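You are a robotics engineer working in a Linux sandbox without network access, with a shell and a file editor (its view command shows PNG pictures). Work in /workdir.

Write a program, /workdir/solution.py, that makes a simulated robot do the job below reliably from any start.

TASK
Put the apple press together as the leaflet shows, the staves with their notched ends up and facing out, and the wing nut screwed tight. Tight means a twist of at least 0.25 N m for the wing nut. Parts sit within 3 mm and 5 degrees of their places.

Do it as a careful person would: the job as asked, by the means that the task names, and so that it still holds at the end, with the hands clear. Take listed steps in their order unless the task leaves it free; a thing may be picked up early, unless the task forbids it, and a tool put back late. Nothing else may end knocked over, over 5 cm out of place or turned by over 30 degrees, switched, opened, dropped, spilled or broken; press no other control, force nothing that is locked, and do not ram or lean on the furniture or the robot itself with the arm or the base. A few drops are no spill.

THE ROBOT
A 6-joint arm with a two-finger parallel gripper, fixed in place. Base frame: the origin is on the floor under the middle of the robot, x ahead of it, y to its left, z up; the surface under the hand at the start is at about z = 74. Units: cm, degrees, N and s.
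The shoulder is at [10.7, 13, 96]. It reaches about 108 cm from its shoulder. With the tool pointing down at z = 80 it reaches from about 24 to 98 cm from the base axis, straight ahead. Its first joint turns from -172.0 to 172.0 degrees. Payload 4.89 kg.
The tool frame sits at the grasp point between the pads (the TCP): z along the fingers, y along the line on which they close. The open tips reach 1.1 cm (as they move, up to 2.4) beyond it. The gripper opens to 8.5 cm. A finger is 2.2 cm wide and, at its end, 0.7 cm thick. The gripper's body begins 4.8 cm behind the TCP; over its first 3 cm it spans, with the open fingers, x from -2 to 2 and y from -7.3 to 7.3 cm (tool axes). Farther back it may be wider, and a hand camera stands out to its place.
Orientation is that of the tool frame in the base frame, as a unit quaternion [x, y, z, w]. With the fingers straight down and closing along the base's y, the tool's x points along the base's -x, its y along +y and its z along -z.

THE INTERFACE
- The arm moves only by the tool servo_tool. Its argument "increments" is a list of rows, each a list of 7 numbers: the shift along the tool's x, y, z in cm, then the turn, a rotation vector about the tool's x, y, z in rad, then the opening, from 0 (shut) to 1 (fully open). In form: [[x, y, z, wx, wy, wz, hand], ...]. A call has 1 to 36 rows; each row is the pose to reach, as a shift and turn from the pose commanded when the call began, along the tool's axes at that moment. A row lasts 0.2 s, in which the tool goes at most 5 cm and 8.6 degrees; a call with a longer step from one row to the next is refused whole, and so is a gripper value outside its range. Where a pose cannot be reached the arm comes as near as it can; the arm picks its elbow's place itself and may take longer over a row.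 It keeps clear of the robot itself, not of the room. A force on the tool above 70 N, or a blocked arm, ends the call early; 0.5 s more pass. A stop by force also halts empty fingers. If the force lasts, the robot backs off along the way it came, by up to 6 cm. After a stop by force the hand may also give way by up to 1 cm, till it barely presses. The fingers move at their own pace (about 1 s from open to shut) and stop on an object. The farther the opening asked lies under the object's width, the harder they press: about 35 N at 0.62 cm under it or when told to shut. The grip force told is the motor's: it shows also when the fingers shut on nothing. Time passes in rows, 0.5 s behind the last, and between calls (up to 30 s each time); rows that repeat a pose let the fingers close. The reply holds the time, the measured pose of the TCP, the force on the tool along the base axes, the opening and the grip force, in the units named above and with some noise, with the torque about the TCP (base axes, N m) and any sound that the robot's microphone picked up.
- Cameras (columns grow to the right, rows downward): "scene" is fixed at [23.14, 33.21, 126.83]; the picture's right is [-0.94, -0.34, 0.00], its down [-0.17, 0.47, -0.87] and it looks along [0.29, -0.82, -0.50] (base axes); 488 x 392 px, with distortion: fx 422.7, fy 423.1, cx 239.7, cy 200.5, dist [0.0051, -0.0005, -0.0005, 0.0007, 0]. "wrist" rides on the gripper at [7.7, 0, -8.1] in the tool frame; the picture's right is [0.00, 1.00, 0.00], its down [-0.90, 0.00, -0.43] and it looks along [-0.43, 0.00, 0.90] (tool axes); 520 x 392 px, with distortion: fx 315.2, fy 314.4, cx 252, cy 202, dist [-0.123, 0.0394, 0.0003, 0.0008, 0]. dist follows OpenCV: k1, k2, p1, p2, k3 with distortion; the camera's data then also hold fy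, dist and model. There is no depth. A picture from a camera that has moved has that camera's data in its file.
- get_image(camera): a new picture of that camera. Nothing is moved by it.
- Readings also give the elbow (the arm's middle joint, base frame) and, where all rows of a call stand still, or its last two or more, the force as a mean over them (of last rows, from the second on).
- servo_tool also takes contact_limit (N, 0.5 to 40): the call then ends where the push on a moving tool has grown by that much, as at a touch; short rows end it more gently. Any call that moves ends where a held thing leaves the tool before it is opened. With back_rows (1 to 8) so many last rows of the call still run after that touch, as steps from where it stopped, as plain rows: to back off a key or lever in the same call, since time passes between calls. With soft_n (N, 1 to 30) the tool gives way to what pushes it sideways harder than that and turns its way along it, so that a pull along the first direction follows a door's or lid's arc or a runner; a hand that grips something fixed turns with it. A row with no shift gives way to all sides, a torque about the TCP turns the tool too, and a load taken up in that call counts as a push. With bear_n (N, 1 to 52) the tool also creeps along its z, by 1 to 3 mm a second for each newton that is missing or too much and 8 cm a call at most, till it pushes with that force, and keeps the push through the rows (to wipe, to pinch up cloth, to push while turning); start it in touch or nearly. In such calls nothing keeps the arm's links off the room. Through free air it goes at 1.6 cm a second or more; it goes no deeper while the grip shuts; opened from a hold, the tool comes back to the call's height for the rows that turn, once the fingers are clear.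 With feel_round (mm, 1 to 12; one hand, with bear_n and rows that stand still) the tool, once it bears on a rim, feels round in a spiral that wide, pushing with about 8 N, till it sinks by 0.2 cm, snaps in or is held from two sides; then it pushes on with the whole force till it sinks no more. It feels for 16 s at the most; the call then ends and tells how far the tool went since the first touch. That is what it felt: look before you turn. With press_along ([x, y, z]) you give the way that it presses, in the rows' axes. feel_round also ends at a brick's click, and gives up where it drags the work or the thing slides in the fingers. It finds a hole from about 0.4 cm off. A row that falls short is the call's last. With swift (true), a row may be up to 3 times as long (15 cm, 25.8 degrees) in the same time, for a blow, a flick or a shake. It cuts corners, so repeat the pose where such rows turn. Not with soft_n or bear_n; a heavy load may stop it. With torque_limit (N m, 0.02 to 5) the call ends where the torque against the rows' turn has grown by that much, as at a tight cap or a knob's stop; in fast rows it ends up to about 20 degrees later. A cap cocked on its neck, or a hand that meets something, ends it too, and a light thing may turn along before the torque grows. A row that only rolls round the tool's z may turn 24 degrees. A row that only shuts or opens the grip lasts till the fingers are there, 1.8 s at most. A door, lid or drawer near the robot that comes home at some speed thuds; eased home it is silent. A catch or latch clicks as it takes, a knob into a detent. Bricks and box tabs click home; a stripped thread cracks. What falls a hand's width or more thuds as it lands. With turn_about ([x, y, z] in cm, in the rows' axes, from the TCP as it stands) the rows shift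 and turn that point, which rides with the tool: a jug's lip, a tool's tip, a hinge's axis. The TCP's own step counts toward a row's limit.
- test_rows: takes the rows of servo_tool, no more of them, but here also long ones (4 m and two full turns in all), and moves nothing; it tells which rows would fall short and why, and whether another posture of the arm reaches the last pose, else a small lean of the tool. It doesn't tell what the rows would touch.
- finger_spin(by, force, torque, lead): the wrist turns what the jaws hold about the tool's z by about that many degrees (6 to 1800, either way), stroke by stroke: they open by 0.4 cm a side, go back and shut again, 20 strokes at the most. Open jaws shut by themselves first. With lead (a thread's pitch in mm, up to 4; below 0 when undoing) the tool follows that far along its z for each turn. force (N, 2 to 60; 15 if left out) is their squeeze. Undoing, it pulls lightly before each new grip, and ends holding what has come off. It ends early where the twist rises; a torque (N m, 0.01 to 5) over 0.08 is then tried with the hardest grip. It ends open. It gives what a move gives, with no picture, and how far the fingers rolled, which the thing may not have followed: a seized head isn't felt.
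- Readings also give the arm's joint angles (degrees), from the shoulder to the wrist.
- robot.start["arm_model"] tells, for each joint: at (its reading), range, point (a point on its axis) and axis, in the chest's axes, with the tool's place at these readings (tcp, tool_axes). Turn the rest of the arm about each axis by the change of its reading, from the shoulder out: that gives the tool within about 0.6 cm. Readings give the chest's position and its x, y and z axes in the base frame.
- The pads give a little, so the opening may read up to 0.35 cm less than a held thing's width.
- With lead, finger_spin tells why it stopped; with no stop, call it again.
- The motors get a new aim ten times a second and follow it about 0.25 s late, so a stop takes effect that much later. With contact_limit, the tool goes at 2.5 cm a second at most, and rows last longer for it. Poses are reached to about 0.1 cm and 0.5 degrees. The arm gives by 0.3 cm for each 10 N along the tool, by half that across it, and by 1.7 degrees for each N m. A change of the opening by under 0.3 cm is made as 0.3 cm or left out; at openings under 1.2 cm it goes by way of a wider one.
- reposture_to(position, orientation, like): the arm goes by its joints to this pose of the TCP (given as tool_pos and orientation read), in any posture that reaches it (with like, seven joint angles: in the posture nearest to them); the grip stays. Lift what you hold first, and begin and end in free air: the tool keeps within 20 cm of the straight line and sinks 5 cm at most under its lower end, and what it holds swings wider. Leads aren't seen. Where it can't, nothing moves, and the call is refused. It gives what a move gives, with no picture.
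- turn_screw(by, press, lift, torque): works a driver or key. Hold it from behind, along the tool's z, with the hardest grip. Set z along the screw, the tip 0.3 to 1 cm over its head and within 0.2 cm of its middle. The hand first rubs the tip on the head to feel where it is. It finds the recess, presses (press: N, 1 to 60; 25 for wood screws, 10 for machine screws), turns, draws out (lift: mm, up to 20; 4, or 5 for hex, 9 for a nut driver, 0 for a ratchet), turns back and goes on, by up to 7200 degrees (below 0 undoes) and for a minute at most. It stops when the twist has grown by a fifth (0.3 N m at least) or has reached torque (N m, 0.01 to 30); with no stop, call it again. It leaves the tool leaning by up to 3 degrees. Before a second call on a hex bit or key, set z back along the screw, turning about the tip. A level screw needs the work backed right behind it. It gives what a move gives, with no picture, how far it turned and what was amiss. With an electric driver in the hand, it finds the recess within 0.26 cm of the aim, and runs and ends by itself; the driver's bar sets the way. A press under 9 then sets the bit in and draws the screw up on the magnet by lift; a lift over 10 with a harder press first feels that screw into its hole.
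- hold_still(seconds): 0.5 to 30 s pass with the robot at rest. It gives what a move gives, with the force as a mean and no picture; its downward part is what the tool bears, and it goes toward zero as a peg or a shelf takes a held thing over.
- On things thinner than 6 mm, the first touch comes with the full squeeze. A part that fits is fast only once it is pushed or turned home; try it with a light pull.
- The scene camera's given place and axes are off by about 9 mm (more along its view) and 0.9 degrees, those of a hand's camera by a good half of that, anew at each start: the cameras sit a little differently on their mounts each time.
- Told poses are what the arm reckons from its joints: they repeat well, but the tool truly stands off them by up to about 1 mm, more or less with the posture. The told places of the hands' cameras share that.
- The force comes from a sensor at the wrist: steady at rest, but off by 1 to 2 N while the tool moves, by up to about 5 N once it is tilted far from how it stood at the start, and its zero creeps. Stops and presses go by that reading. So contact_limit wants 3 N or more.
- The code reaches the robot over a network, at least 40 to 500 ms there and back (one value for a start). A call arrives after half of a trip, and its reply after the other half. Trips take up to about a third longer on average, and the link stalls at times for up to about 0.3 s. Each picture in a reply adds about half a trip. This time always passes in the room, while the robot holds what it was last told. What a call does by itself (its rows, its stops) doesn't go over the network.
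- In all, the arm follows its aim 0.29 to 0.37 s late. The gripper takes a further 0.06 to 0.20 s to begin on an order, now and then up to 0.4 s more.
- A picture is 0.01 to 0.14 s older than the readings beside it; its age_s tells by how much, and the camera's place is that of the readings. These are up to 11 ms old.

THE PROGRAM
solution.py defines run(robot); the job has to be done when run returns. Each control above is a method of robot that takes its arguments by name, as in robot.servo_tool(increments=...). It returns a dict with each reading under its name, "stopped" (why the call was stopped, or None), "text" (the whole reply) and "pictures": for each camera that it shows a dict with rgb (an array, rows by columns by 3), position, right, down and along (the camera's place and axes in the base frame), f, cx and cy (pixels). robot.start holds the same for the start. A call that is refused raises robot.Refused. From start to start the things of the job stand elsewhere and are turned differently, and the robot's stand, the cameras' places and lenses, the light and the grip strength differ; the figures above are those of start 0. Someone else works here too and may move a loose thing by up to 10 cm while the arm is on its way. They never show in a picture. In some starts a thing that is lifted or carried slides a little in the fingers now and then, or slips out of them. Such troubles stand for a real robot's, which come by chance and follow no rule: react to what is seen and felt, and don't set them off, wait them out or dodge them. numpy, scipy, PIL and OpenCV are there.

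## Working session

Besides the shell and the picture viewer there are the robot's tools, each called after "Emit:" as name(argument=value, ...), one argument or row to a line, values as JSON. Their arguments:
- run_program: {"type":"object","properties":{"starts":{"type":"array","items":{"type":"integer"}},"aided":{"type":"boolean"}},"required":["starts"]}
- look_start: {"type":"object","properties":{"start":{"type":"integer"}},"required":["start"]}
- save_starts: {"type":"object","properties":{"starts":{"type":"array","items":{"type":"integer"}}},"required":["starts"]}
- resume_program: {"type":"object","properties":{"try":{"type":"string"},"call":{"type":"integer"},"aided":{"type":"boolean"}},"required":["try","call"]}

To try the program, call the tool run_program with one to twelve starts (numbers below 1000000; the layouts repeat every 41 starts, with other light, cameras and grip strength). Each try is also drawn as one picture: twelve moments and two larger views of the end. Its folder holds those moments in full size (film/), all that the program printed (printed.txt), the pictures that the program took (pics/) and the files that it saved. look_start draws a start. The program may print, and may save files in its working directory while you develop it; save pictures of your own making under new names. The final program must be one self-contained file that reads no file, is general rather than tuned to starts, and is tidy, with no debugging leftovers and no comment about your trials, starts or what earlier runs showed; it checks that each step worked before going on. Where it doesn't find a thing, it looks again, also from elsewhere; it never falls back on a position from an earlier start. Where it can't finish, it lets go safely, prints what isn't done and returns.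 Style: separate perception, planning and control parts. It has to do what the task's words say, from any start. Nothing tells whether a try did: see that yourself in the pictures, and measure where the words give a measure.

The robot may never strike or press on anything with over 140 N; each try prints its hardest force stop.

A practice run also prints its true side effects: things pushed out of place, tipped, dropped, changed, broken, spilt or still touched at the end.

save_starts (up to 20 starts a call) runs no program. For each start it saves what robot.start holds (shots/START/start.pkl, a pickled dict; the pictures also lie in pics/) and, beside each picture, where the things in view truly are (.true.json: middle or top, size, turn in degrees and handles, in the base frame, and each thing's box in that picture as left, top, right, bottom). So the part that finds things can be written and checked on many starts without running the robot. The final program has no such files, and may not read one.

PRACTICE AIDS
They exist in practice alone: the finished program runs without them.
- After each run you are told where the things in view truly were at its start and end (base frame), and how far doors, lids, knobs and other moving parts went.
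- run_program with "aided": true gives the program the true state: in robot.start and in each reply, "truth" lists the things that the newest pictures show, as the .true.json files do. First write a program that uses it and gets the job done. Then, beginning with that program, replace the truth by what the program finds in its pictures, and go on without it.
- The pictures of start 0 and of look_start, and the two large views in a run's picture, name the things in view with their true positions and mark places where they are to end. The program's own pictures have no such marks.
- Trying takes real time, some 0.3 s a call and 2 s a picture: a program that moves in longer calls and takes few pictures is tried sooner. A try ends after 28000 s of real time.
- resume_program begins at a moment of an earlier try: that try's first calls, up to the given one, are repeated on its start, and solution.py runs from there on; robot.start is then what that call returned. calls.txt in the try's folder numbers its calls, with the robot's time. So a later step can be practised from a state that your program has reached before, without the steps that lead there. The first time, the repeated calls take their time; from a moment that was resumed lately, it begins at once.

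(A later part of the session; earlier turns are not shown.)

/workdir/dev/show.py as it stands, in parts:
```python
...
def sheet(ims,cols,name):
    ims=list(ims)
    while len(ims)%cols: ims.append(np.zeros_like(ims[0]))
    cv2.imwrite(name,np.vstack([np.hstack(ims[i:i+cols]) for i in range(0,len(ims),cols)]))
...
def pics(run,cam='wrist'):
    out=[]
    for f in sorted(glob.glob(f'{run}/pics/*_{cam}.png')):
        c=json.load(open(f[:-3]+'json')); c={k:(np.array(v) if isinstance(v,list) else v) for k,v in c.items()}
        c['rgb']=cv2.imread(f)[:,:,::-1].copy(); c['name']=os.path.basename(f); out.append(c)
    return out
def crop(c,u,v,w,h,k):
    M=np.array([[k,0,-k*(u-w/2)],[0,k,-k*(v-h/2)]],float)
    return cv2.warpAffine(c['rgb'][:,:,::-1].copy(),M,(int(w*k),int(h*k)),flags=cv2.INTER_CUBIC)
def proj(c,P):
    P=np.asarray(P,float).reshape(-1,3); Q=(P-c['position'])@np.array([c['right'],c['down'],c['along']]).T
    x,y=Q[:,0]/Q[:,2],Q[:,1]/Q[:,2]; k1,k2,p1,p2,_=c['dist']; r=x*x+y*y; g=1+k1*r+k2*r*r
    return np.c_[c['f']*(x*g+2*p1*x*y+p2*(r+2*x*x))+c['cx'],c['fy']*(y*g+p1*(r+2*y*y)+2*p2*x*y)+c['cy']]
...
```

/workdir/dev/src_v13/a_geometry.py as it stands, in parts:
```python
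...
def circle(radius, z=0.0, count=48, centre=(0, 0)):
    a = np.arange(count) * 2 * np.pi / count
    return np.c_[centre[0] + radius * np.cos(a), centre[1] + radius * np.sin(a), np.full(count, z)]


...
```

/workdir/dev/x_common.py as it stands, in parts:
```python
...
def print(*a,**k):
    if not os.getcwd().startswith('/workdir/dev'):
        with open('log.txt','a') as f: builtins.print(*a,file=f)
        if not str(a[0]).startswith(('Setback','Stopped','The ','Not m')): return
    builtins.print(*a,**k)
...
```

Emit:
run_program(
  starts=[500031,500032,500033,500034,500035,500036,500037,500038,500039,500040,500041,500042],
)

```text
start 500031: the program ran to its end; ended at 1826 s after 815 calls; force stops 0; side effects: none; picture: runs/092_start500031/film.png
truly, at the start (base frame, cm): press base middle [38.7, -60.4, 84.0], turned 43.0 degrees; oak stave middle [20.7, -48.6, 79.5], turned -51.0 degrees; oak stave middle [24.9, -53.3, 79.5], turned -165.0 degrees; oak stave middle [75.0, -43.2, 79.5], turned 161.0 degrees; oak stave middle [61.9, -61.0, 79.5], turned 167.0 degrees; oak stave middle [41.9, -41.3, 79.5], turned -179.0 degrees; oak stave middle [69.6, -54.8, 79.5], turned -148.0 degrees; oak stave middle [72.2, -37.1, 79.5], turned 36.0 degrees; oak stave middle [34.7, -42.9, 79.5], turned -130.0 degrees; steel strainer middle [30.2, -80.5, 75.2], turned 8.0 degrees; iron hoop middle [-1.6, -86.6, 74.9], turned -81.0 degrees; beech follower middle [18.8, -95.1, 78.6], turned 149.0 degrees; pressing block middle [50.3, -34.0, 75.2], turned 166.0 degrees; brass collar middle [51.4, -21.7, 74.6], turned 172.0 degrees; wing nut middle [71.7, -28.5, 75.2], turned -121.0 degrees; stave holder middle [55.2, -45.2, 75.3],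 turned -135.0 degrees
truly, at the end (base frame, cm): press base middle [38.7, -60.4, 84.0], turned 43.0 degrees; oak stave middle [42.3, -55.4, 82.5], turned 133.0 degrees; oak stave middle [33.4, -63.7, 82.5], turned -47.0 degrees; oak stave middle [33.8, -55.1, 82.5], turned -138.0 degrees; oak stave middle [37.7, -65.6, 82.5], turned -2.0 degrees; oak stave middle [42.0, -64.0, 82.5], turned 43.0 degrees; oak stave middle [44.0, -59.8, 82.5], turned 88.0 degrees; oak stave middle [38.1, -53.5, 82.5], turned 177.0 degrees; oak stave middle [31.8, -59.3, 82.5], turned -93.0 degrees; steel strainer middle [37.8, -59.6, 78.2], turned -152.0 degrees; iron hoop middle [37.8, -59.6, 86.5], turned -137.0 degrees; beech follower middle [37.9, -59.6, 84.0], turned -139.0 degrees; pressing block middle [37.9, -59.6, 89.8], turned 43.0 degrees; brass collar middle [38.0, -59.5, 91.6], turned 61.0 degrees; wing nut middle [37.9, -59.6, 93.9], turned 158.0 degrees
Setback: the stave slipped out of the fingers
Setback: the stave slipped out of the fingers
Setback: the stave slipped out of the fingers
Setback: the stave slipped out of the fingers
Setback: the stave slipped out of the fingers
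Setback: the follower slipped out of the fingers
The press is put together; its wing nut is tight at 0.45 N m.

start 500032: the program ran to its end; ended at 988 s after 472 calls; force stops 0; side effects: none; picture: runs/092_start500032/film.png
truly, at the start (base frame, cm): press base middle [46.5, 50.4, 84.0], turned -135.0 degrees; oak stave middle [15.0, 86.3, 79.5], turned -56.0 degrees; oak stave middle [19.5, 62.5, 79.5], turned 151.0 degrees; oak stave middle [58.2, 59.3, 79.5], turned -66.0 degrees; oak stave middle [26.4, 96.8, 79.5], turned -127.0 degrees; oak stave middle [43.0, 75.8, 79.5], turned 116.0 degrees; oak stave middle [37.5, 83.4, 79.5], turned -165.0 degrees; oak stave middle [33.7, 93.2, 79.5], turned 139.0 degrees; oak stave middle [39.2, 63.1, 79.5], turned -95.0 degrees; steel strainer middle [76.7, 51.1, 75.2], turned -138.0 degrees; iron hoop middle [61.4, 27.1, 74.9], turned 128.0 degrees; beech follower middle [78.6, 34.3, 78.6], turned 148.0 degrees; pressing block middle [24.9, 52.1, 75.2], turned -162.0 degrees; brass collar middle [34.5, 41.9, 74.6], turned 39.0 degrees; wing nut middle [13.7, 66.9, 75.2], turned 84.0 degrees
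truly, at the end (base frame, cm): press base middle [46.5, 50.4, 84.0], turned -135.0 degrees; oak stave middle [51.6, 53.8, 82.5], turned 135.0 degrees; oak stave middle [43.0, 45.3, 82.5], turned -45.0 degrees; oak stave middle [43.0, 53.8, 82.5], turned -135.0 degrees; oak stave middle [47.3, 43.5, 82.5], turned 0.0 degrees; oak stave middle [51.6, 45.3, 82.5], turned 45.0 degrees; oak stave middle [47.3, 55.6, 82.5], turned -180.0 degrees; oak stave middle [53.4, 49.5, 82.5], turned 90.0 degrees; oak stave middle [41.2, 49.6, 82.5], turned -90.0 degrees; iron hoop middle [47.3, 49.5, 86.5], turned 45.0 degrees; beech follower middle [47.2, 49.5, 84.0], turned -145.0 degrees; pressing block middle [47.3, 49.5, 89.8], turned -135.0 degrees; brass collar middle [47.3, 49.5, 91.6], turned -9.0 degrees; wing nut middle [47.3, 49.6, 93.9], turned -92.0 degrees
Setback: the wing nut slipped out of the fingers
The press is put together; its wing nut is tight at 0.45 N m.

start 500033: the program ran to its end; ended at 1145 s after 603 calls; force stops 0; side effects: none; picture: runs/092_start500033/film.png
truly, at the start (base frame, cm): press base middle [73.3, 33.9, 84.0], turned 49.0 degrees; oak stave middle [46.9, 34.4, 79.5], turned 173.0 degrees; oak stave middle [36.5, 32.7, 79.5], turned 169.0 degrees; oak stave middle [62.4, 65.7, 79.5], turned 135.0 degrees; oak stave middle [64.7, 18.0, 79.5], turned -84.0 degrees; oak stave middle [37.4, 41.5, 79.5], turned 79.0 degrees; oak stave middle [65.8, 58.8, 79.5], turned -110.0 degrees; oak stave middle [35.7, 52.1, 79.5], turned 63.0 degrees; oak stave middle [60.2, 21.7, 79.5], turned 105.0 degrees; steel strainer middle [86.1, 19.8, 75.2], turned 36.0 degrees; iron hoop middle [76.5, 3.5, 74.9],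 turned 147.0 degrees; beech follower middle [99.2, 10.2, 78.6], turned 100.0 degrees; pressing block middle [58.1, 11.9, 75.2], turned -2.0 degrees; brass collar middle [50.3, 23.2, 74.6], turned -104.0 degrees; wing nut middle [26.0, 46.8, 75.2], turned -167.0 degrees; stave holder middle [52.3, 48.1, 75.3], turned -45.0 degrees
truly, at the end (base frame, cm): press base middle [73.3, 33.9, 84.0], turned 49.0 degrees; oak stave middle [77.0, 30.6, 82.5], turned 48.0 degrees; oak stave middle [78.5, 35.0, 82.5], turned 94.0 degrees; oak stave middle [68.4, 30.1, 82.5], turned -41.0 degrees; oak stave middle [72.0, 40.7, 82.5], turned -177.0 degrees; oak stave middle [76.4, 39.2, 82.5], turned 139.0 degrees; oak stave middle [67.8, 38.7, 82.5], turned -131.0 degrees; oak stave middle [66.3, 34.3, 82.5], turned -86.0 degrees; oak stave middle [72.8, 28.6, 82.5], turned 4.0 degrees; steel strainer middle [72.4, 34.6, 78.2], turned -11.0 degrees; iron hoop middle [72.4, 34.7, 86.5], turned -131.0 degrees; beech follower middle [72.4, 34.6, 84.0], turned 143.0 degrees; pressing block middle [72.4, 34.7, 89.8], turned 51.0 degrees; wing nut middle [72.4, 34.6, 93.9], turned 78.0 degrees; stave holder middle [52.3, 48.1, 75.3], turned -45.0 degrees
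Setback: the wing nut would not go into its place
The collar is not seen in its place.

start 500034: the program ran to its end; ended at 900 s after 453 calls; force stops 0; side effects: none; picture: runs/092_start500034/film.png
truly, at the start (base frame, cm): press base middle [25.1, -73.6, 84.0], turned 134.0 degrees; oak stave middle [28.1, -56.2, 79.5], turned 106.0 degrees; oak stave middle [38.7, -23.2, 79.5], turned 2.0 degrees; oak stave middle [29.2, -41.9, 79.5], turned 97.0 degrees; oak stave middle [31.0, -36.1, 79.5], turned -175.0 degrees; oak stave middle [62.8, -34.9, 79.5], turned 12.0 degrees; oak stave middle [17.3, -59.1, 79.5], turned 119.0 degrees; oak stave middle [28.9, -49.3, 79.5], turned -117.0 degrees; oak stave middle [47.7, -59.6, 79.5], turned -117.0 degrees; steel strainer middle [8.2, -83.4, 75.2], turned 172.0 degrees; iron hoop middle [-3.1, -67.2, 74.9], turned 56.0 degrees; beech follower middle [-9.7, -94.7, 78.6], turned 163.0 degrees; pressing block middle [12.3, -52.2, 75.2], turned 36.0 degrees; brass collar middle [38.5, -38.4, 74.6], turned -6.0 degrees; wing nut middle [37.4, -63.2, 75.2], turned 124.0 degrees; stave holder middle [44.5, -48.8, 75.3], turned -135.0 degrees
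truly, at the end (base frame, cm): press base middle [25.1, -73.6, 84.0], turned 134.0 degrees; oak stave middle [28.7, -70.1, 82.5], turned 134.0 degrees; oak stave middle [30.4, -74.5, 82.5], turned 89.0 degrees; oak stave middle [19.9, -78.6, 82.5], turned -46.0 degrees; oak stave middle [18.2, -74.3, 82.5], turned -91.0 degrees; oak stave middle [24.4, -68.3, 82.5], turned 179.0 degrees; oak stave middle [28.5, -78.7, 82.5], turned 44.0 degrees; oak stave middle [20.1, -70.0, 82.5], turned -136.0 degrees; oak stave middle [24.2, -80.5, 82.5], turned -1.0 degrees; iron hoop middle [24.3, -74.4, 86.5], turned 134.0 degrees; beech follower middle [24.3, -74.3, 84.0], turned -134.0 degrees; pressing block middle [24.3, -74.5, 89.8], turned 134.0 degrees; brass collar middle [24.3, -74.3, 91.6], turned 14.0 degrees; wing nut middle [24.3, -74.4, 93.9], turned 139.0 degrees
The press is put together; its wing nut is tight at 0.53 N m.

start 500035: the program ran to its end; ended at 1079 s after 567 calls; force stops 0; side effects: none; picture: runs/092_start500035/film.png
truly, at the start (base frame, cm): press base middle [58.5, 18.0, 84.0], turned 140.0 degrees; oak stave middle [51.9, 55.8, 79.5], turned 177.0 degrees; oak stave middle [43.6, 31.5, 79.5], turned -120.0 degrees; oak stave middle [59.3, 41.6, 79.5], turned 70.0 degrees; oak stave middle [34.1, 33.7, 79.5], turned 151.0 degrees; oak stave middle [20.5, 42.6, 79.5], turned -166.0 degrees; oak stave middle [75.1, 29.2, 79.5], turned 12.0 degrees; oak stave middle [29.8, 38.7, 79.5], turned 157.0 degrees; oak stave middle [46.0, 9.7, 79.5], turned 116.0 degrees; steel strainer middle [83.0, 16.7, 75.2], turned -31.0 degrees; iron hoop middle [68.8, -9.4, 74.9], turned -93.0 degrees; beech follower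 middle [95.0, 2.1, 78.6], turned 95.0 degrees; pressing block middle [37.4, 15.0, 75.2], turned 135.0 degrees; brass collar middle [65.2, 33.8, 74.6], turned -118.0 degrees; wing nut middle [34.2, 25.6, 75.2], turned 158.0 degrees; stave holder middle [45.3, 41.0, 75.3], turned -45.0 degrees
truly, at the end (base frame, cm): press base middle [58.5, 18.1, 84.0], turned 140.0 degrees; oak stave middle [53.8, 12.5, 82.5], turned -40.0 degrees; oak stave middle [63.8, 17.7, 82.5], turned 95.0 degrees; oak stave middle [61.6, 21.8, 82.5], turned 140.0 degrees; oak stave middle [58.3, 11.1, 82.5], turned 6.0 degrees; oak stave middle [53.1, 21.1, 82.5], turned -130.0 degrees; oak stave middle [51.7, 16.6, 82.5], turned -85.0 degrees; oak stave middle [62.4, 13.3, 82.5], turned 50.0 degrees; steel strainer middle [57.7, 17.2, 78.2], turned -160.0 degrees; iron hoop middle [57.8, 17.2, 86.5], turned -40.0 degrees; beech follower middle [57.7, 17.3, 84.0], turned -123.0 degrees; pressing block middle [57.7, 17.2, 89.8], turned -40.0 degrees; brass collar middle [57.7, 17.2, 91.6], turned -176.0 degrees; wing nut middle [57.7, 17.2, 93.9], turned 54.0 degrees
Setback: the follower slipped out of the fingers
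Setback: the wing nut is not where it was
The press is put together; its wing nut is tight at 0.50 N m.

start 500036: the program ran to its end; ended at 868 s after 471 calls; force stops 0; side effects: none; picture: runs/092_start500036/film.png
truly, at the start (base frame, cm): press base middle [42.8, -50.6, 84.0], turned -87.0 degrees; oak stave middle [63.9, -5.3, 79.5], turned 178.0 degrees; oak stave middle [30.9, -35.3, 79.5], turned 139.0 degrees; oak stave middle [71.0, -21.6, 79.5], turned -147.0 degrees; oak stave middle [53.4, -63.9, 79.5], turned 16.0 degrees; oak stave middle [42.0, -34.1, 79.5], turned -80.0 degrees; oak stave middle [65.1, -33.9, 79.5], turned 36.0 degrees; oak stave middle [35.2, -11.9, 79.5], turned 49.0 degrees; oak stave middle [45.7, -18.5, 79.5], turned 165.0 degrees; steel strainer middle [63.6, -44.2, 75.2], turned 86.0 degrees; iron hoop middle [36.7, -83.2, 74.9], turned -157.0 degrees; beech follower middle [65.9, -75.0, 78.6], turned -47.0 degrees; pressing block middle [35.8, -22.8, 75.2], turned -95.0 degrees; brass collar middle [45.4, -25.5, 74.6], turned -110.0 degrees; wing nut middle [48.1, -6.2, 75.2], turned -160.0 degrees; stave holder middle [56.0, -23.0, 75.3], turned -90.0 degrees
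truly, at the end (base frame, cm): press base middle [42.8, -50.6, 84.0], turned -88.0 degrees; oak stave middle [44.1, -56.6, 82.5], turned 2.0 degrees; oak stave middle [50.0, -50.2, 82.5], turned 92.0 degrees; oak stave middle [39.4, -46.4, 82.5], turned -132.0 degrees; oak stave middle [39.8, -55.0, 82.5], turned -43.0 degrees; oak stave middle [43.6, -44.4, 82.5], turned -178.0 degrees; oak stave middle [48.4, -54.6, 82.5], turned 47.0 degrees; oak stave middle [48.0, -46.0, 82.5], turned 138.0 degrees; oak stave middle [37.8, -50.8, 82.5], turned -87.0 degrees; iron hoop middle [43.9, -50.5, 86.5], turned 92.0 degrees; beech follower middle [43.9, -50.6, 84.0], turned 10.0 degrees; pressing block middle [43.9, -50.4, 89.8], turned -88.0 degrees; brass collar middle [43.9, -50.6, 91.6], turned 3.0 degrees; wing nut middle [43.9, -50.5, 93.9], turned 168.0 degrees
The press is put together; its wing nut is tight at 0.52 N m.

start 500037: the program ran to its end; ended at 920 s after 429 calls; force stops 0; side effects: none; picture: runs/092_start500037/film.png
truly, at the start (base frame, cm): press base middle [75.1, -35.8, 84.0], turned 179.0 degrees; oak stave middle [87.9, -2.9, 79.5], turned 41.0 degrees; oak stave middle [45.9, 0.0, 79.5], turned -122.0 degrees; oak stave middle [48.2, -16.6, 79.5], turned 165.0 degrees; oak stave middle [56.4, -51.3, 79.5], turned 1.0 degrees; oak stave middle [78.6, -21.2, 79.5], turned 111.0 degrees; oak stave middle [59.9, 3.4, 79.5], turned -46.0 degrees; oak stave middle [57.9, -19.6, 79.5], turned -148.0 degrees; oak stave middle [73.2, 13.5, 79.5], turned 159.0 degrees; steel strainer middle [69.7, -57.5, 75.2], turned -76.0 degrees; iron hoop middle [52.0, -65.0, 74.9], turned 77.0 degrees; beech follower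 middle [69.4, -71.7, 78.6], turned -174.0 degrees; pressing block middle [58.7, -38.4, 75.2], turned -42.0 degrees; brass collar middle [52.0, -8.8, 74.6], turned 107.0 degrees; wing nut middle [60.8, -8.2, 75.2], turned 78.0 degrees
truly, at the end (base frame, cm): press base middle [75.1, -35.8, 84.0], turned 179.0 degrees; oak stave middle [70.6, -41.2, 82.5], turned -46.0 degrees; oak stave middle [79.2, -41.4, 82.5], turned 44.0 degrees; oak stave middle [75.2, -30.9, 82.5], turned 179.0 degrees; oak stave middle [74.9, -43.0, 82.5], turned -2.0 degrees; oak stave middle [68.9, -36.8, 82.5], turned -91.0 degrees; oak stave middle [70.9, -32.6, 82.5], turned -136.0 degrees; oak stave middle [81.1, -37.1, 82.5], turned 89.0 degrees; iron hoop middle [75.0, -37.1, 86.5], turned 178.0 degrees; beech follower middle [75.0, -37.0, 84.0], turned -105.0 degrees; pressing block middle [75.1, -37.0, 89.8], turned 179.0 degrees; brass collar middle [75.0, -37.0, 91.6], turned 171.0 degrees; wing nut middle [75.0, -37.0, 93.9], turned 142.0 degrees; leaflet middle [98.4, -40.8, 87.3], turned -90.0 degrees
The press is put together; its wing nut is tight at 0.44 N m.

start 500038: the program ran to its end; ended at 1064 s after 524 calls; force stops 0; side effects: none; picture: runs/092_start500038/film.png
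truly, at the start (base frame, cm): press base middle [81.6, -3.3, 84.0], turned -45.0 degrees; oak stave middle [83.2, 30.9, 79.5], turned 170.0 degrees; oak stave middle [71.7, 28.4, 79.5], turned -56.0 degrees; oak stave middle [64.9, 2.2, 79.5], turned -59.0 degrees; oak stave middle [88.8, 13.1, 79.5], turned 88.0 degrees; oak stave middle [44.3, 29.3, 79.5], turned 28.0 degrees; oak stave middle [52.5, -2.5, 79.5], turned -149.0 degrees; oak stave middle [44.6, 9.2, 79.5], turned 178.0 degrees; oak stave middle [49.6, 30.8, 79.5], turned 124.0 degrees; steel strainer middle [71.6, -18.6, 75.2], turned -152.0 degrees; iron hoop middle [94.0, -25.8, 74.9], turned 91.0 degrees; beech follower middle [105.2, -10.2, 78.6], turned -131.0 degrees; pressing block middle [58.7, 10.5, 75.2], turned -105.0 degrees; brass collar middle [65.4, 41.4, 74.6], turned -15.0 degrees; wing nut middle [60.8, -5.3, 75.2], turned 82.0 degrees
truly, at the end (base frame, cm): press base middle [81.6, -3.3, 84.0], turned -45.0 degrees; oak stave middle [88.4, -2.4, 82.5], turned 90.0 degrees; oak stave middle [78.1, 1.8, 82.5], turned -135.0 degrees; oak stave middle [86.7, 1.9, 82.5], turned 135.0 degrees; oak stave middle [82.4, 3.6, 82.5], turned -179.0 degrees; oak stave middle [86.7, -6.7, 82.5], turned 45.0 degrees; oak stave middle [78.1, -6.7, 82.5], turned -45.0 degrees; oak stave middle [82.4, -8.5, 82.5], turned 0.0 degrees; oak stave middle [76.3, -2.5, 82.5], turned -90.0 degrees; iron hoop middle [82.4, -2.4, 86.5], turned 135.0 degrees; beech follower middle [82.3, -2.5, 84.0], turned -100.0 degrees; pressing block middle [82.3, -2.5, 89.8], turned -45.0 degrees; brass collar middle [82.4, -2.4, 91.6], turned -64.0 degrees; wing nut middle [82.4, -2.4, 93.9], turned -140.0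 degrees
Setback: the stave slipped out of the fingers
The press is put together; its wing nut is tight at 0.44 N m.

start 500039: the program ran to its end; ended at 1142 s after 567 calls; force stops 0; side effects: none; picture: runs/092_start500039/film.png
truly, at the start (base frame, cm): press base middle [40.1, -46.3, 84.0], turned 178.0 degrees; oak stave middle [32.3, -30.3, 79.5], turned -24.0 degrees; oak stave middle [30.8, -4.1, 79.5], turned 97.0 degrees; oak stave middle [62.2, -36.3, 79.5], turned -134.0 degrees; oak stave middle [41.9, -26.6, 79.5], turned -125.0 degrees; oak stave middle [59.7, -41.9, 79.5], turned 83.0 degrees; oak stave middle [63.3, -0.3, 79.5], turned 141.0 degrees; oak stave middle [67.5, -20.2, 79.5], turned 171.0 degrees; oak stave middle [31.4, -16.2, 79.5], turned 52.0 degrees; steel strainer middle [63.6, -50.8, 75.2], turned 90.0 degrees; iron hoop middle [40.1, -69.6, 74.9], turned -158.0 degrees; beech follower middle [64.1, -72.1, 78.6], turned -78.0 degrees; pressing block middle [41.7, -18.8, 75.2], turned -22.0 degrees; brass collar middle [51.1, 3.9, 74.6], turned 87.0 degrees; wing nut middle [67.2, -29.9, 75.2], turned 22.0 degrees; stave holder middle [56.0, -18.0, 75.3], turned -90.0 degrees
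truly, at the end (base frame, cm): press base middle [40.1, -46.3, 84.0], turned 178.0 degrees; oak stave middle [35.7, -51.6, 82.5], turned -46.0 degrees; oak stave middle [39.9, -53.5, 82.5], turned -2.0 degrees; oak stave middle [40.3, -41.4, 82.5], turned 178.0 degrees; oak stave middle [44.3, -51.9, 82.5], turned 44.0 degrees; oak stave middle [44.5, -43.3, 82.5], turned 134.0 degrees; oak stave middle [46.2, -47.6, 82.5], turned 89.0 degrees; oak stave middle [35.9, -43.0, 82.5], turned -136.0 degrees; oak stave middle [34.0, -47.3, 82.5], turned -92.0 degrees; steel strainer middle [40.0, -47.5, 78.2], turned -77.0 degrees; iron hoop middle [40.1, -47.4, 86.5], turned 179.0 degrees; beech follower middle [40.1, -47.4, 84.0], turned -54.0 degrees; pressing block middle [40.1, -47.4, 89.8], turned -2.0 degrees; brass collar middle [40.1, -47.5, 91.6], turned -93.0 degrees; wing nut middle [40.1, -47.5, 93.9], turned -18.0 degrees
Setback: the strainer is not where it was
Setback: the stave slipped out of the fingers
Setback: the wing nut slipped out of the fingers
The press is put together; its wing nut is tight at 0.56 N m.

start 500040: the program ran to its end; ended at 767 s after 427 calls; force stops 0; side effects: none; picture: runs/092_start500040/film.png
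truly, at the start (base frame, cm): press base middle [40.9, 60.0, 84.0], turned -175.0 degrees; oak stave middle [15.0, 48.5, 79.5], turned 116.0 degrees; oak stave middle [12.7, 74.0, 79.5], turned 3.0 degrees; oak stave middle [21.3, 46.2, 79.5], turned 174.0 degrees; oak stave middle [57.4, 75.9, 79.5], turned 179.0 degrees; oak stave middle [1.8, 48.2, 79.5], turned -137.0 degrees; oak stave middle [26.9, 72.7, 79.5], turned -116.0 degrees; oak stave middle [7.3, 85.7, 79.5], turned 116.0 degrees; oak stave middle [42.6, 43.6, 79.5], turned 82.0 degrees; steel strainer middle [60.7, 57.1, 75.2], turned 2.0 degrees; iron hoop middle [80.2, 51.1, 74.9], turned -157.0 degrees; beech follower middle [75.5, 74.0, 78.6], turned -156.0 degrees; pressing block middle [22.6, 51.7, 75.2], turned -5.0 degrees; brass collar middle [6.3, 76.6, 74.6], turned -22.0 degrees; wing nut middle [7.4, 55.0, 75.2], turned 104.0 degrees; stave holder middle [13.0, 66.0, 75.3], turned 0.0 degrees
truly, at the end (base frame, cm): press base middle [40.9, 60.0, 84.0], turned -175.0 degrees; oak stave middle [44.9, 63.5, 82.5], turned 141.0 degrees; oak stave middle [47.0, 59.4, 82.5], turned 95.0 degrees; oak stave middle [41.5, 52.8, 82.5], turned 5.0 degrees; oak stave middle [34.9, 58.3, 82.5], turned -84.0 degrees; oak stave middle [40.4, 64.9, 82.5], turned -175.0 degrees; oak stave middle [36.3, 62.7, 82.5], turned -129.0 degrees; oak stave middle [37.1, 54.2, 82.5], turned -40.0 degrees; oak stave middle [45.6, 55.0, 82.5], turned 50.0 degrees; iron hoop middle [41.1, 58.9, 86.5], turned 6.0 degrees; beech follower middle [41.0, 58.9, 84.0], turned -154.0 degrees; pressing block middle [41.0, 58.9, 89.8], turned 5.0 degrees; brass collar middle [41.0, 58.8, 91.6], turned 143.0 degrees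; wing nut middle [41.0, 58.9, 93.9], turned -79.0 degrees
The press is put together; its wing nut is tight at 0.43 N m.

start 500041: the program ran to its end; ended at 939 s after 532 calls; force stops 0; side effects: none; picture: runs/092_start500041/film.png
truly, at the start (base frame, cm): press base middle [45.6, -58.5, 84.0], turned -138.0 degrees; oak stave middle [81.0, -58.6, 79.5], turned 58.0 degrees; oak stave middle [82.2, -44.5, 79.5], turned 160.0 degrees; oak stave middle [80.3, -31.8, 79.5], turned -28.0 degrees; oak stave middle [59.2, -41.8, 79.5], turned 121.0 degrees; oak stave middle [59.6, -65.2, 79.5], turned 142.0 degrees; oak stave middle [63.9, -62.6, 79.5], turned 174.0 degrees; oak stave middle [76.5, -53.6, 79.5], turned 103.0 degrees; oak stave middle [43.6, -37.9, 79.5], turned 101.0 degrees; steel strainer middle [38.3, -80.6, 75.2], turned 113.0 degrees; iron hoop middle [24.3, -68.9, 74.9], turned -129.0 degrees; beech follower middle [28.7, -99.3, 78.6], turned 119.0 degrees; pressing block middle [82.4, -24.5, 75.2], turned 113.0 degrees; brass collar middle [37.3, -43.0, 74.6], turned 8.0 degrees; wing nut middle [64.2, -34.1, 75.2], turned -32.0 degrees
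truly, at the end (base frame, cm): press base middle [45.6, -58.5, 84.0], turned -138.0 degrees; oak stave middle [40.3, -59.0, 82.5], turned -93.0 degrees; oak stave middle [50.9, -55.3, 82.5], turned 132.0 degrees; oak stave middle [41.9, -63.4, 82.5], turned -48.0 degrees; oak stave middle [50.4, -63.9, 82.5], turned 42.0 degrees; oak stave middle [52.4, -59.7, 82.5], turned 87.0 degrees; oak stave middle [46.7, -53.3, 82.5], turned 177.0 degrees; oak stave middle [42.3, -54.9, 82.5], turned -138.0 degrees; oak stave middle [46.0, -65.4, 82.5], turned -3.0 degrees; iron hoop middle [46.5, -59.3, 86.5], turned -138.0 degrees; beech follower middle [46.3, -59.4, 84.0], turned -164.0 degrees; pressing block middle [46.4, -59.4, 89.8], turned 42.0 degrees; brass collar middle [46.4, -59.4, 91.6], turned -61.0 degrees; wing nut middle [46.4, -59.4, 93.9], turned 163.0 degrees
Setback: the block is not where it was
Setback: the block is not where it was
Setback: the collar slipped out of the fingers
Setback: the collar slipped out of the fingers
The press is put together; its wing nut is tight at 0.66 N m.

start 500042: the program ran to its end; ended at 839 s after 420 calls; force stops 0; side effects: none; picture: runs/092_start500042/film.png
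truly, at the start (base frame, cm): press base middle [50.2, -40.9, 84.0], turned -89.0 degrees; oak stave middle [58.6, 1.2, 79.5], turned 113.0 degrees; oak stave middle [34.8, -32.2, 79.5], turned -178.0 degrees; oak stave middle [40.8, 1.8, 79.5], turned 11.0 degrees; oak stave middle [67.9, -13.7, 79.5], turned 21.0 degrees; oak stave middle [50.4, 3.7, 79.5], turned -89.0 degrees; oak stave middle [63.8, -20.8, 79.5], turned -140.0 degrees; oak stave middle [40.1, -11.5, 79.5], turned 132.0 degrees; oak stave middle [44.9, -25.2, 79.5], turned -75.0 degrees; steel strainer middle [60.1, -60.1, 75.2], turned -133.0 degrees; iron hoop middle [39.9, -69.8, 74.9], turned 77.0 degrees; beech follower middle [62.4, -75.1, 78.6], turned 67.0 degrees; pressing block middle [33.3, -41.3, 75.2], turned 69.0 degrees; brass collar middle [65.4, -39.7, 74.6], turned -164.0 degrees; wing nut middle [74.9, -8.9, 75.2], turned 127.0 degrees; stave holder middle [56.0, -13.0, 75.3], turned -90.0 degrees
truly, at the end (base frame, cm): press base middle [50.2, -40.9, 84.0], turned -89.0 degrees; oak stave middle [57.4, -40.8, 82.5], turned 91.0 degrees; oak stave middle [47.1, -45.2, 82.5], turned -45.0 degrees; oak stave middle [45.3, -40.9, 82.5], turned -89.0 degrees; oak stave middle [55.6, -36.5, 82.5], turned 136.0 degrees; oak stave middle [47.0, -36.6, 82.5], turned -134.0 degrees; oak stave middle [51.4, -46.9, 82.5], turned 0.0 degrees; oak stave middle [51.3, -34.8, 82.5], turned -179.0 degrees; oak stave middle [55.7, -45.1, 82.5], turned 45.0 degrees; steel strainer middle [51.4, -40.9, 78.2], turned -165.0 degrees; iron hoop middle [51.3, -40.9, 86.5], turned -90.0 degrees; beech follower middle [51.3, -40.8, 84.0], turned 89.0 degrees; pressing block middle [51.3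, -40.9, 89.8], turned 90.0 degrees; brass collar middle [51.3, -40.8, 91.6], turned 131.0 degrees; wing nut middle [51.4, -40.9, 93.9], turned 177.0 degrees
The press is put together; its wing nut is tight at 0.47 N m.
```

```bash
cd /workdir; cmp solution.py dev/final_8.py && echo same; cat runs/092_start500033/printed.txt; python3 - <<'EOF'
import sys; sys.path.insert(0,'dev')
from show import *
P=pics('runs/092_start500033')
print([c['name'][:3] for c in P[-36:]])
EOF
awk '$4=="get_image"{printf "%s:%s ",$1,$2}' runs/092_start500033/calls.txt | tr ' ' '\n' | tail -36 | tr '\n' ' '
```

```text
same
Setback: the wing nut would not go into its place
The collar is not seen in its place.
['315', '327', '330', '332', '339', '347', '350', '352', '359', '372', '376', '378', '388', '400', '404', '408', '410', '420', '433', '467', '528', '532', '535', '539', '546', '554', '558', '561', '563', '572', '637', '641', '645', '650', '653', '657']
275:549.5 286:569.9 289:575.0 291:578.2 298:594.1 305:606.5 308:611.9 310:615.1 317:629.9 329:647.1 333:658.0 335:661.4 344:681.4 355:700.9 359:707.8 363:720.7 365:724.1 374:744.1 387:759.7 420:806.7 479:890.6 483:897.5 486:901.6 490:908.7 496:922.4 504:941.0 508:948.0 511:956.4 513:959.8 521:973.8 584:1108.9 588:1115.8 592:1127.2 596:1134.0 599:1138.2 603:1145.3 
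```

View /workdir/runs/092_start500033/film.png

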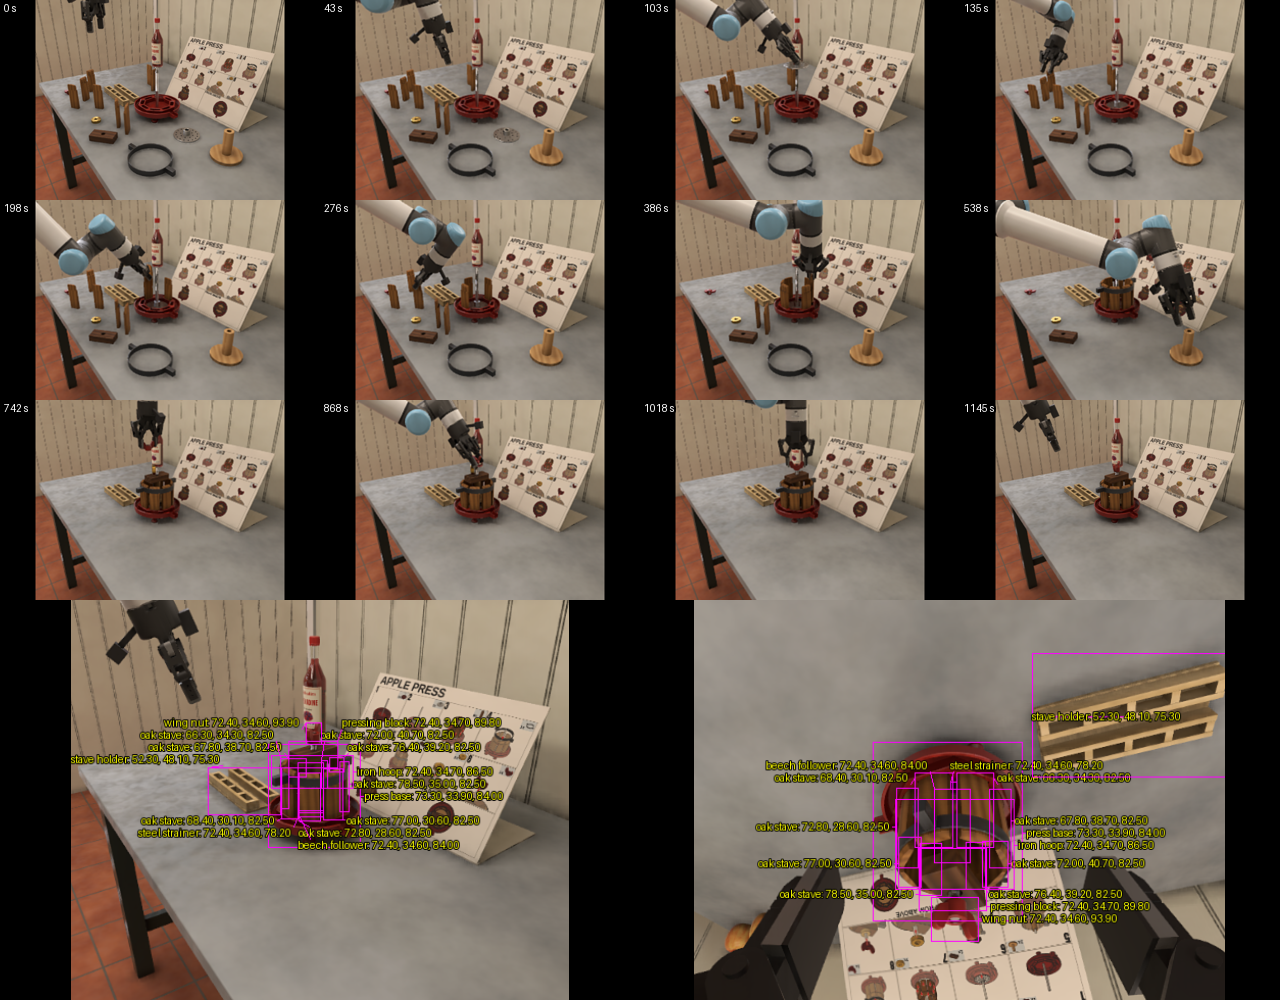

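```bash
cd /workdir; python3 - <<'EOF'
import sys; sys.path.insert(0,'dev')
from show import *
P={c['name'][:3]:c for c in pics('runs/092_start500033')}
out=[]
for k in ['388','400','404','420','433','467','528','535','572']:
    c=P[k]; m=proj(c,[72.4,34.6,91])[0]; d=np.linalg.norm(c['position']-[72.4,34.6,91]); z=min(4,d/11)
    im=cv2.resize(crop(c,m[0],m[1],440/z,400/z,z),(440,400)); cv2.putText(im,k,(5,20),0,.7,(255,255,0),2); out.append(im)
sheet(out,3,'/tmp/s33.png')
out=[]
for run,p,mid in (('092_start500035',[57.3,23.3,87],[57.7,17.2,86]),('092_start500037',[79.4,-32.8,87],[75,-37,86])):
    for c in pics('runs/'+run)[-3:]:
        u=proj(c,p)[0]; m=proj(c,mid)[0]; k=2*np.linalg.norm(c['position']-mid)/35
        im=cv2.resize(crop(c,m[0],m[1],360/k,360/k,k),(360,360)); q=((u-m)*k+180).astype(int)
        cv2.circle(im,tuple(q.tolist()),12,(255,255,0),1); cv2.putText(im,run[-6:]+' '+c['name'][:3],(5,15),0,.5,(255,255,255),1); out.append(im)
sheet(out,3,'/tmp/s35.png')
EOF
sed -n 370,425p runs/092_start500033/calls.txt | tr '\n' ';'; cat dev/src/f_arm.py
```

```text
370 732.0 s test_rows;371 736.9 s servo_tool;372 741.8 s servo_tool;373 743.9 s servo_tool;374 744.1 s get_image;375 745.8 s servo_tool;376 747.1 s servo_tool;377 748.1 s servo_tool;378 749.2 s servo_tool;379 750.3 s servo_tool;380 751.8 s servo_tool;381 753.4 s servo_tool;382 755.0 s servo_tool;383 756.8 s servo_tool;384 757.8 s servo_tool;385 758.1 s test_rows;386 759.5 s servo_tool;387 759.7 s get_image;388 765.0 s servo_tool;389 766.9 s servo_tool;390 768.3 s servo_tool;391 770.0 s servo_tool;392 771.8 s servo_tool;393 773.9 s servo_tool;394 775.0 s servo_tool;395 776.0 s servo_tool;396 777.3 s servo_tool;397 778.4 s servo_tool;398 779.5 s servo_tool;399 781.3 s servo_tool;400 782.9 s servo_tool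;401 784.0 s servo_tool;402 785.0 s servo_tool;403 786.8 s servo_tool;404 788.5 s servo_tool;405 789.6 s servo_tool;406 790.6 s servo_tool;407 791.7 s servo_tool;408 792.8 s servo_tool;409 793.9 s servo_tool;410 795.7 s servo_tool;411 797.2 s servo_tool;412 798.3 s servo_tool;413 799.4 s servo_tool;414 800.4 s servo_tool;415 802.2 s servo_tool;416 803.7 s servo_tool;417 804.8 s servo_tool;418 805.0 s test_rows;419 806.5 s servo_tool;420 806.7 s get_image;421 810.4 s servo_tool;422 811.6 s servo_tool;423 812.6 s servo_tool;424 813.7 s servo_tool;425 815.2 s servo_tool;# =============================================================================
# Control: moving the arm and working the gripper
# =============================================================================


class Setback(Exception):
    """A step did not come off and may be tried again; where is the point about which to look first."""

    def __init__(self, reason, where=None):
        super().__init__(reason)
        self.where = where


class Lost(Setback):
    """The part whose turn it is has not been seen anywhere."""


class Arm:
    """The robot's arm.

    All rows count from the pose last commanded, which is not told; aim is the estimate of it.
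    After a touch it is known only roughly, and each move through free air then improves it.
    """

    def __init__(self, robot):
        self.robot, self.reading, self.eye = robot, robot.start, Eye()
        self.aim, self.jaws, self.samples, self.load = self.pose, WIDEST, 1, None

    @property
    def pose(self):
        return frame(Rotation.from_quat(self.reading["orientation"]).as_matrix(), self.reading["tool_pos"])

    @property
    def opening(self):
        return self.reading["opening"]

    def rows(self, poses):
        """The poses as rows of the servo; turns run on smoothly past half a circle."""
        rows, last = [], np.zeros(3)
        for pose in poses:
            twist = to_twist(inverse(self.aim) @ pose)
            other_way = twist[3:] * (1 - 2 * np.pi / max(np.linalg.norm(twist[3:]), 1e-9))
            last = min(twist[3:], other_way, key=lambda turning: np.linalg.norm(turning - last))
            rows.append([*map(float, twist[:3]), *map(float, last), self.jaws / WIDEST])
        return rows

    def follow(self, poses, **options):
        """Goes through the poses; returns why it was stopped, if it was."""
        for first in range(0, len(poses), 20):
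            batch = poses[first:first + 20]
            try:
                self.reading = self.robot.servo_tool(increments=self.rows(batch), **options)
            except self.robot.Refused as refusal:
                raise Setback(f"a move was refused: {refusal}") from refusal
            stopped, self.aim = self.reading["stopped"], batch[-1]
            if stopped or "bear_n" in options or "soft_n" in options:
                self.aim, self.samples = self.pose, 0
            self.mind_load()
            if stopped:
                return stopped
        return None

    def mind_load(self):
        if self.load and self.opening < max(0.4 * self.load.width, self.jaws + 0.2):
            load, self.load = self.load, None
            raise Setback(f"the {load.shape.name} slipped out of the fingers", carry(self.pose, load.middle))

    def fly(self, poses):
        """Goes through the poses in free air."""
        stopped = self.follow(poses)
        if stopped or gap(self.pose, poses[-1])[0] > 1.5:
            self.aim, self.samples = self.pose, 0
            self.rest()
            raise Setback(stopped or "the arm fell short of its way", self.pose[:3, 3])
        self.samples = min(self.samples + 1, 6)
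        self.aim = between(self.aim, self.pose, 1 / self.samples)

    def can_follow(self, poses):
        picked = np.unique(np.linspace(0, len(poses) - 1, 30).astype(int))
        try:
            return "would fall short" not in self.robot.test_rows(increments=self.rows(poses[picked]))
        except self.robot.Refused:
            return False

    def glide(self, pose, spacing=2.0):
        self.fly(straight(self.aim, pose, spacing))

    def feel_toward(self, pose, spacing, limit, **options):
        """Moves toward a pose until the push has grown by the limit; returns whether it was stopped."""
        return bool(self.follow(straight(self.aim, pose, spacing), contact_limit=limit, **options))

    def drag(self, way):
        """Presses down on what lies just under the fingertips and draws it along; returns whether it was stopped."""
        self.feel_toward(raised(self.aim, -1.0), 0.2, 6)
        down = [float(share) for share in -self.aim[2, :3]]
        return bool(self.follow(straight(self.aim, shift(*way) @ self.aim, 0.5), bear_n=10, press_along=down))

    def line_up(self, pose, point):
        """Goes to a pose, with a point that rides on the tool exactly over its place."""
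        self.glide(pose, 0.5)
        for _ in range(3):
            error = carry(self.pose, point) - carry(pose, point)
            if np.hypot(*error[:2]) < 0.04:
                break
            self.aim = shift(*error) @ pose
            self.follow([pose])

    def roll(self, degrees, **options):
        """Turns about the tool's own axis."""
        angles = np.linspace(0, degrees, int(abs(degrees) / 20) + 2)[1:]
        return self.follow([self.aim @ turn("z", angle) for angle in angles], **options)

    def set_jaws(self, opening):
        self.jaws = float(np.clip(opening, 0, WIDEST))
        return self.follow([self.aim] * 2)

    def rest(self):
        self.reading = self.robot.hold_still(seconds=1.0)
        self.mind_load()

    def picture(self):
        Picture.time = self.reading["t"]  #D
        data = self.robot.get_image(camera="wrist")["pictures"]["wrist"]
        return Picture(data, self.eye, self.pose, self.opening, self.load)
```

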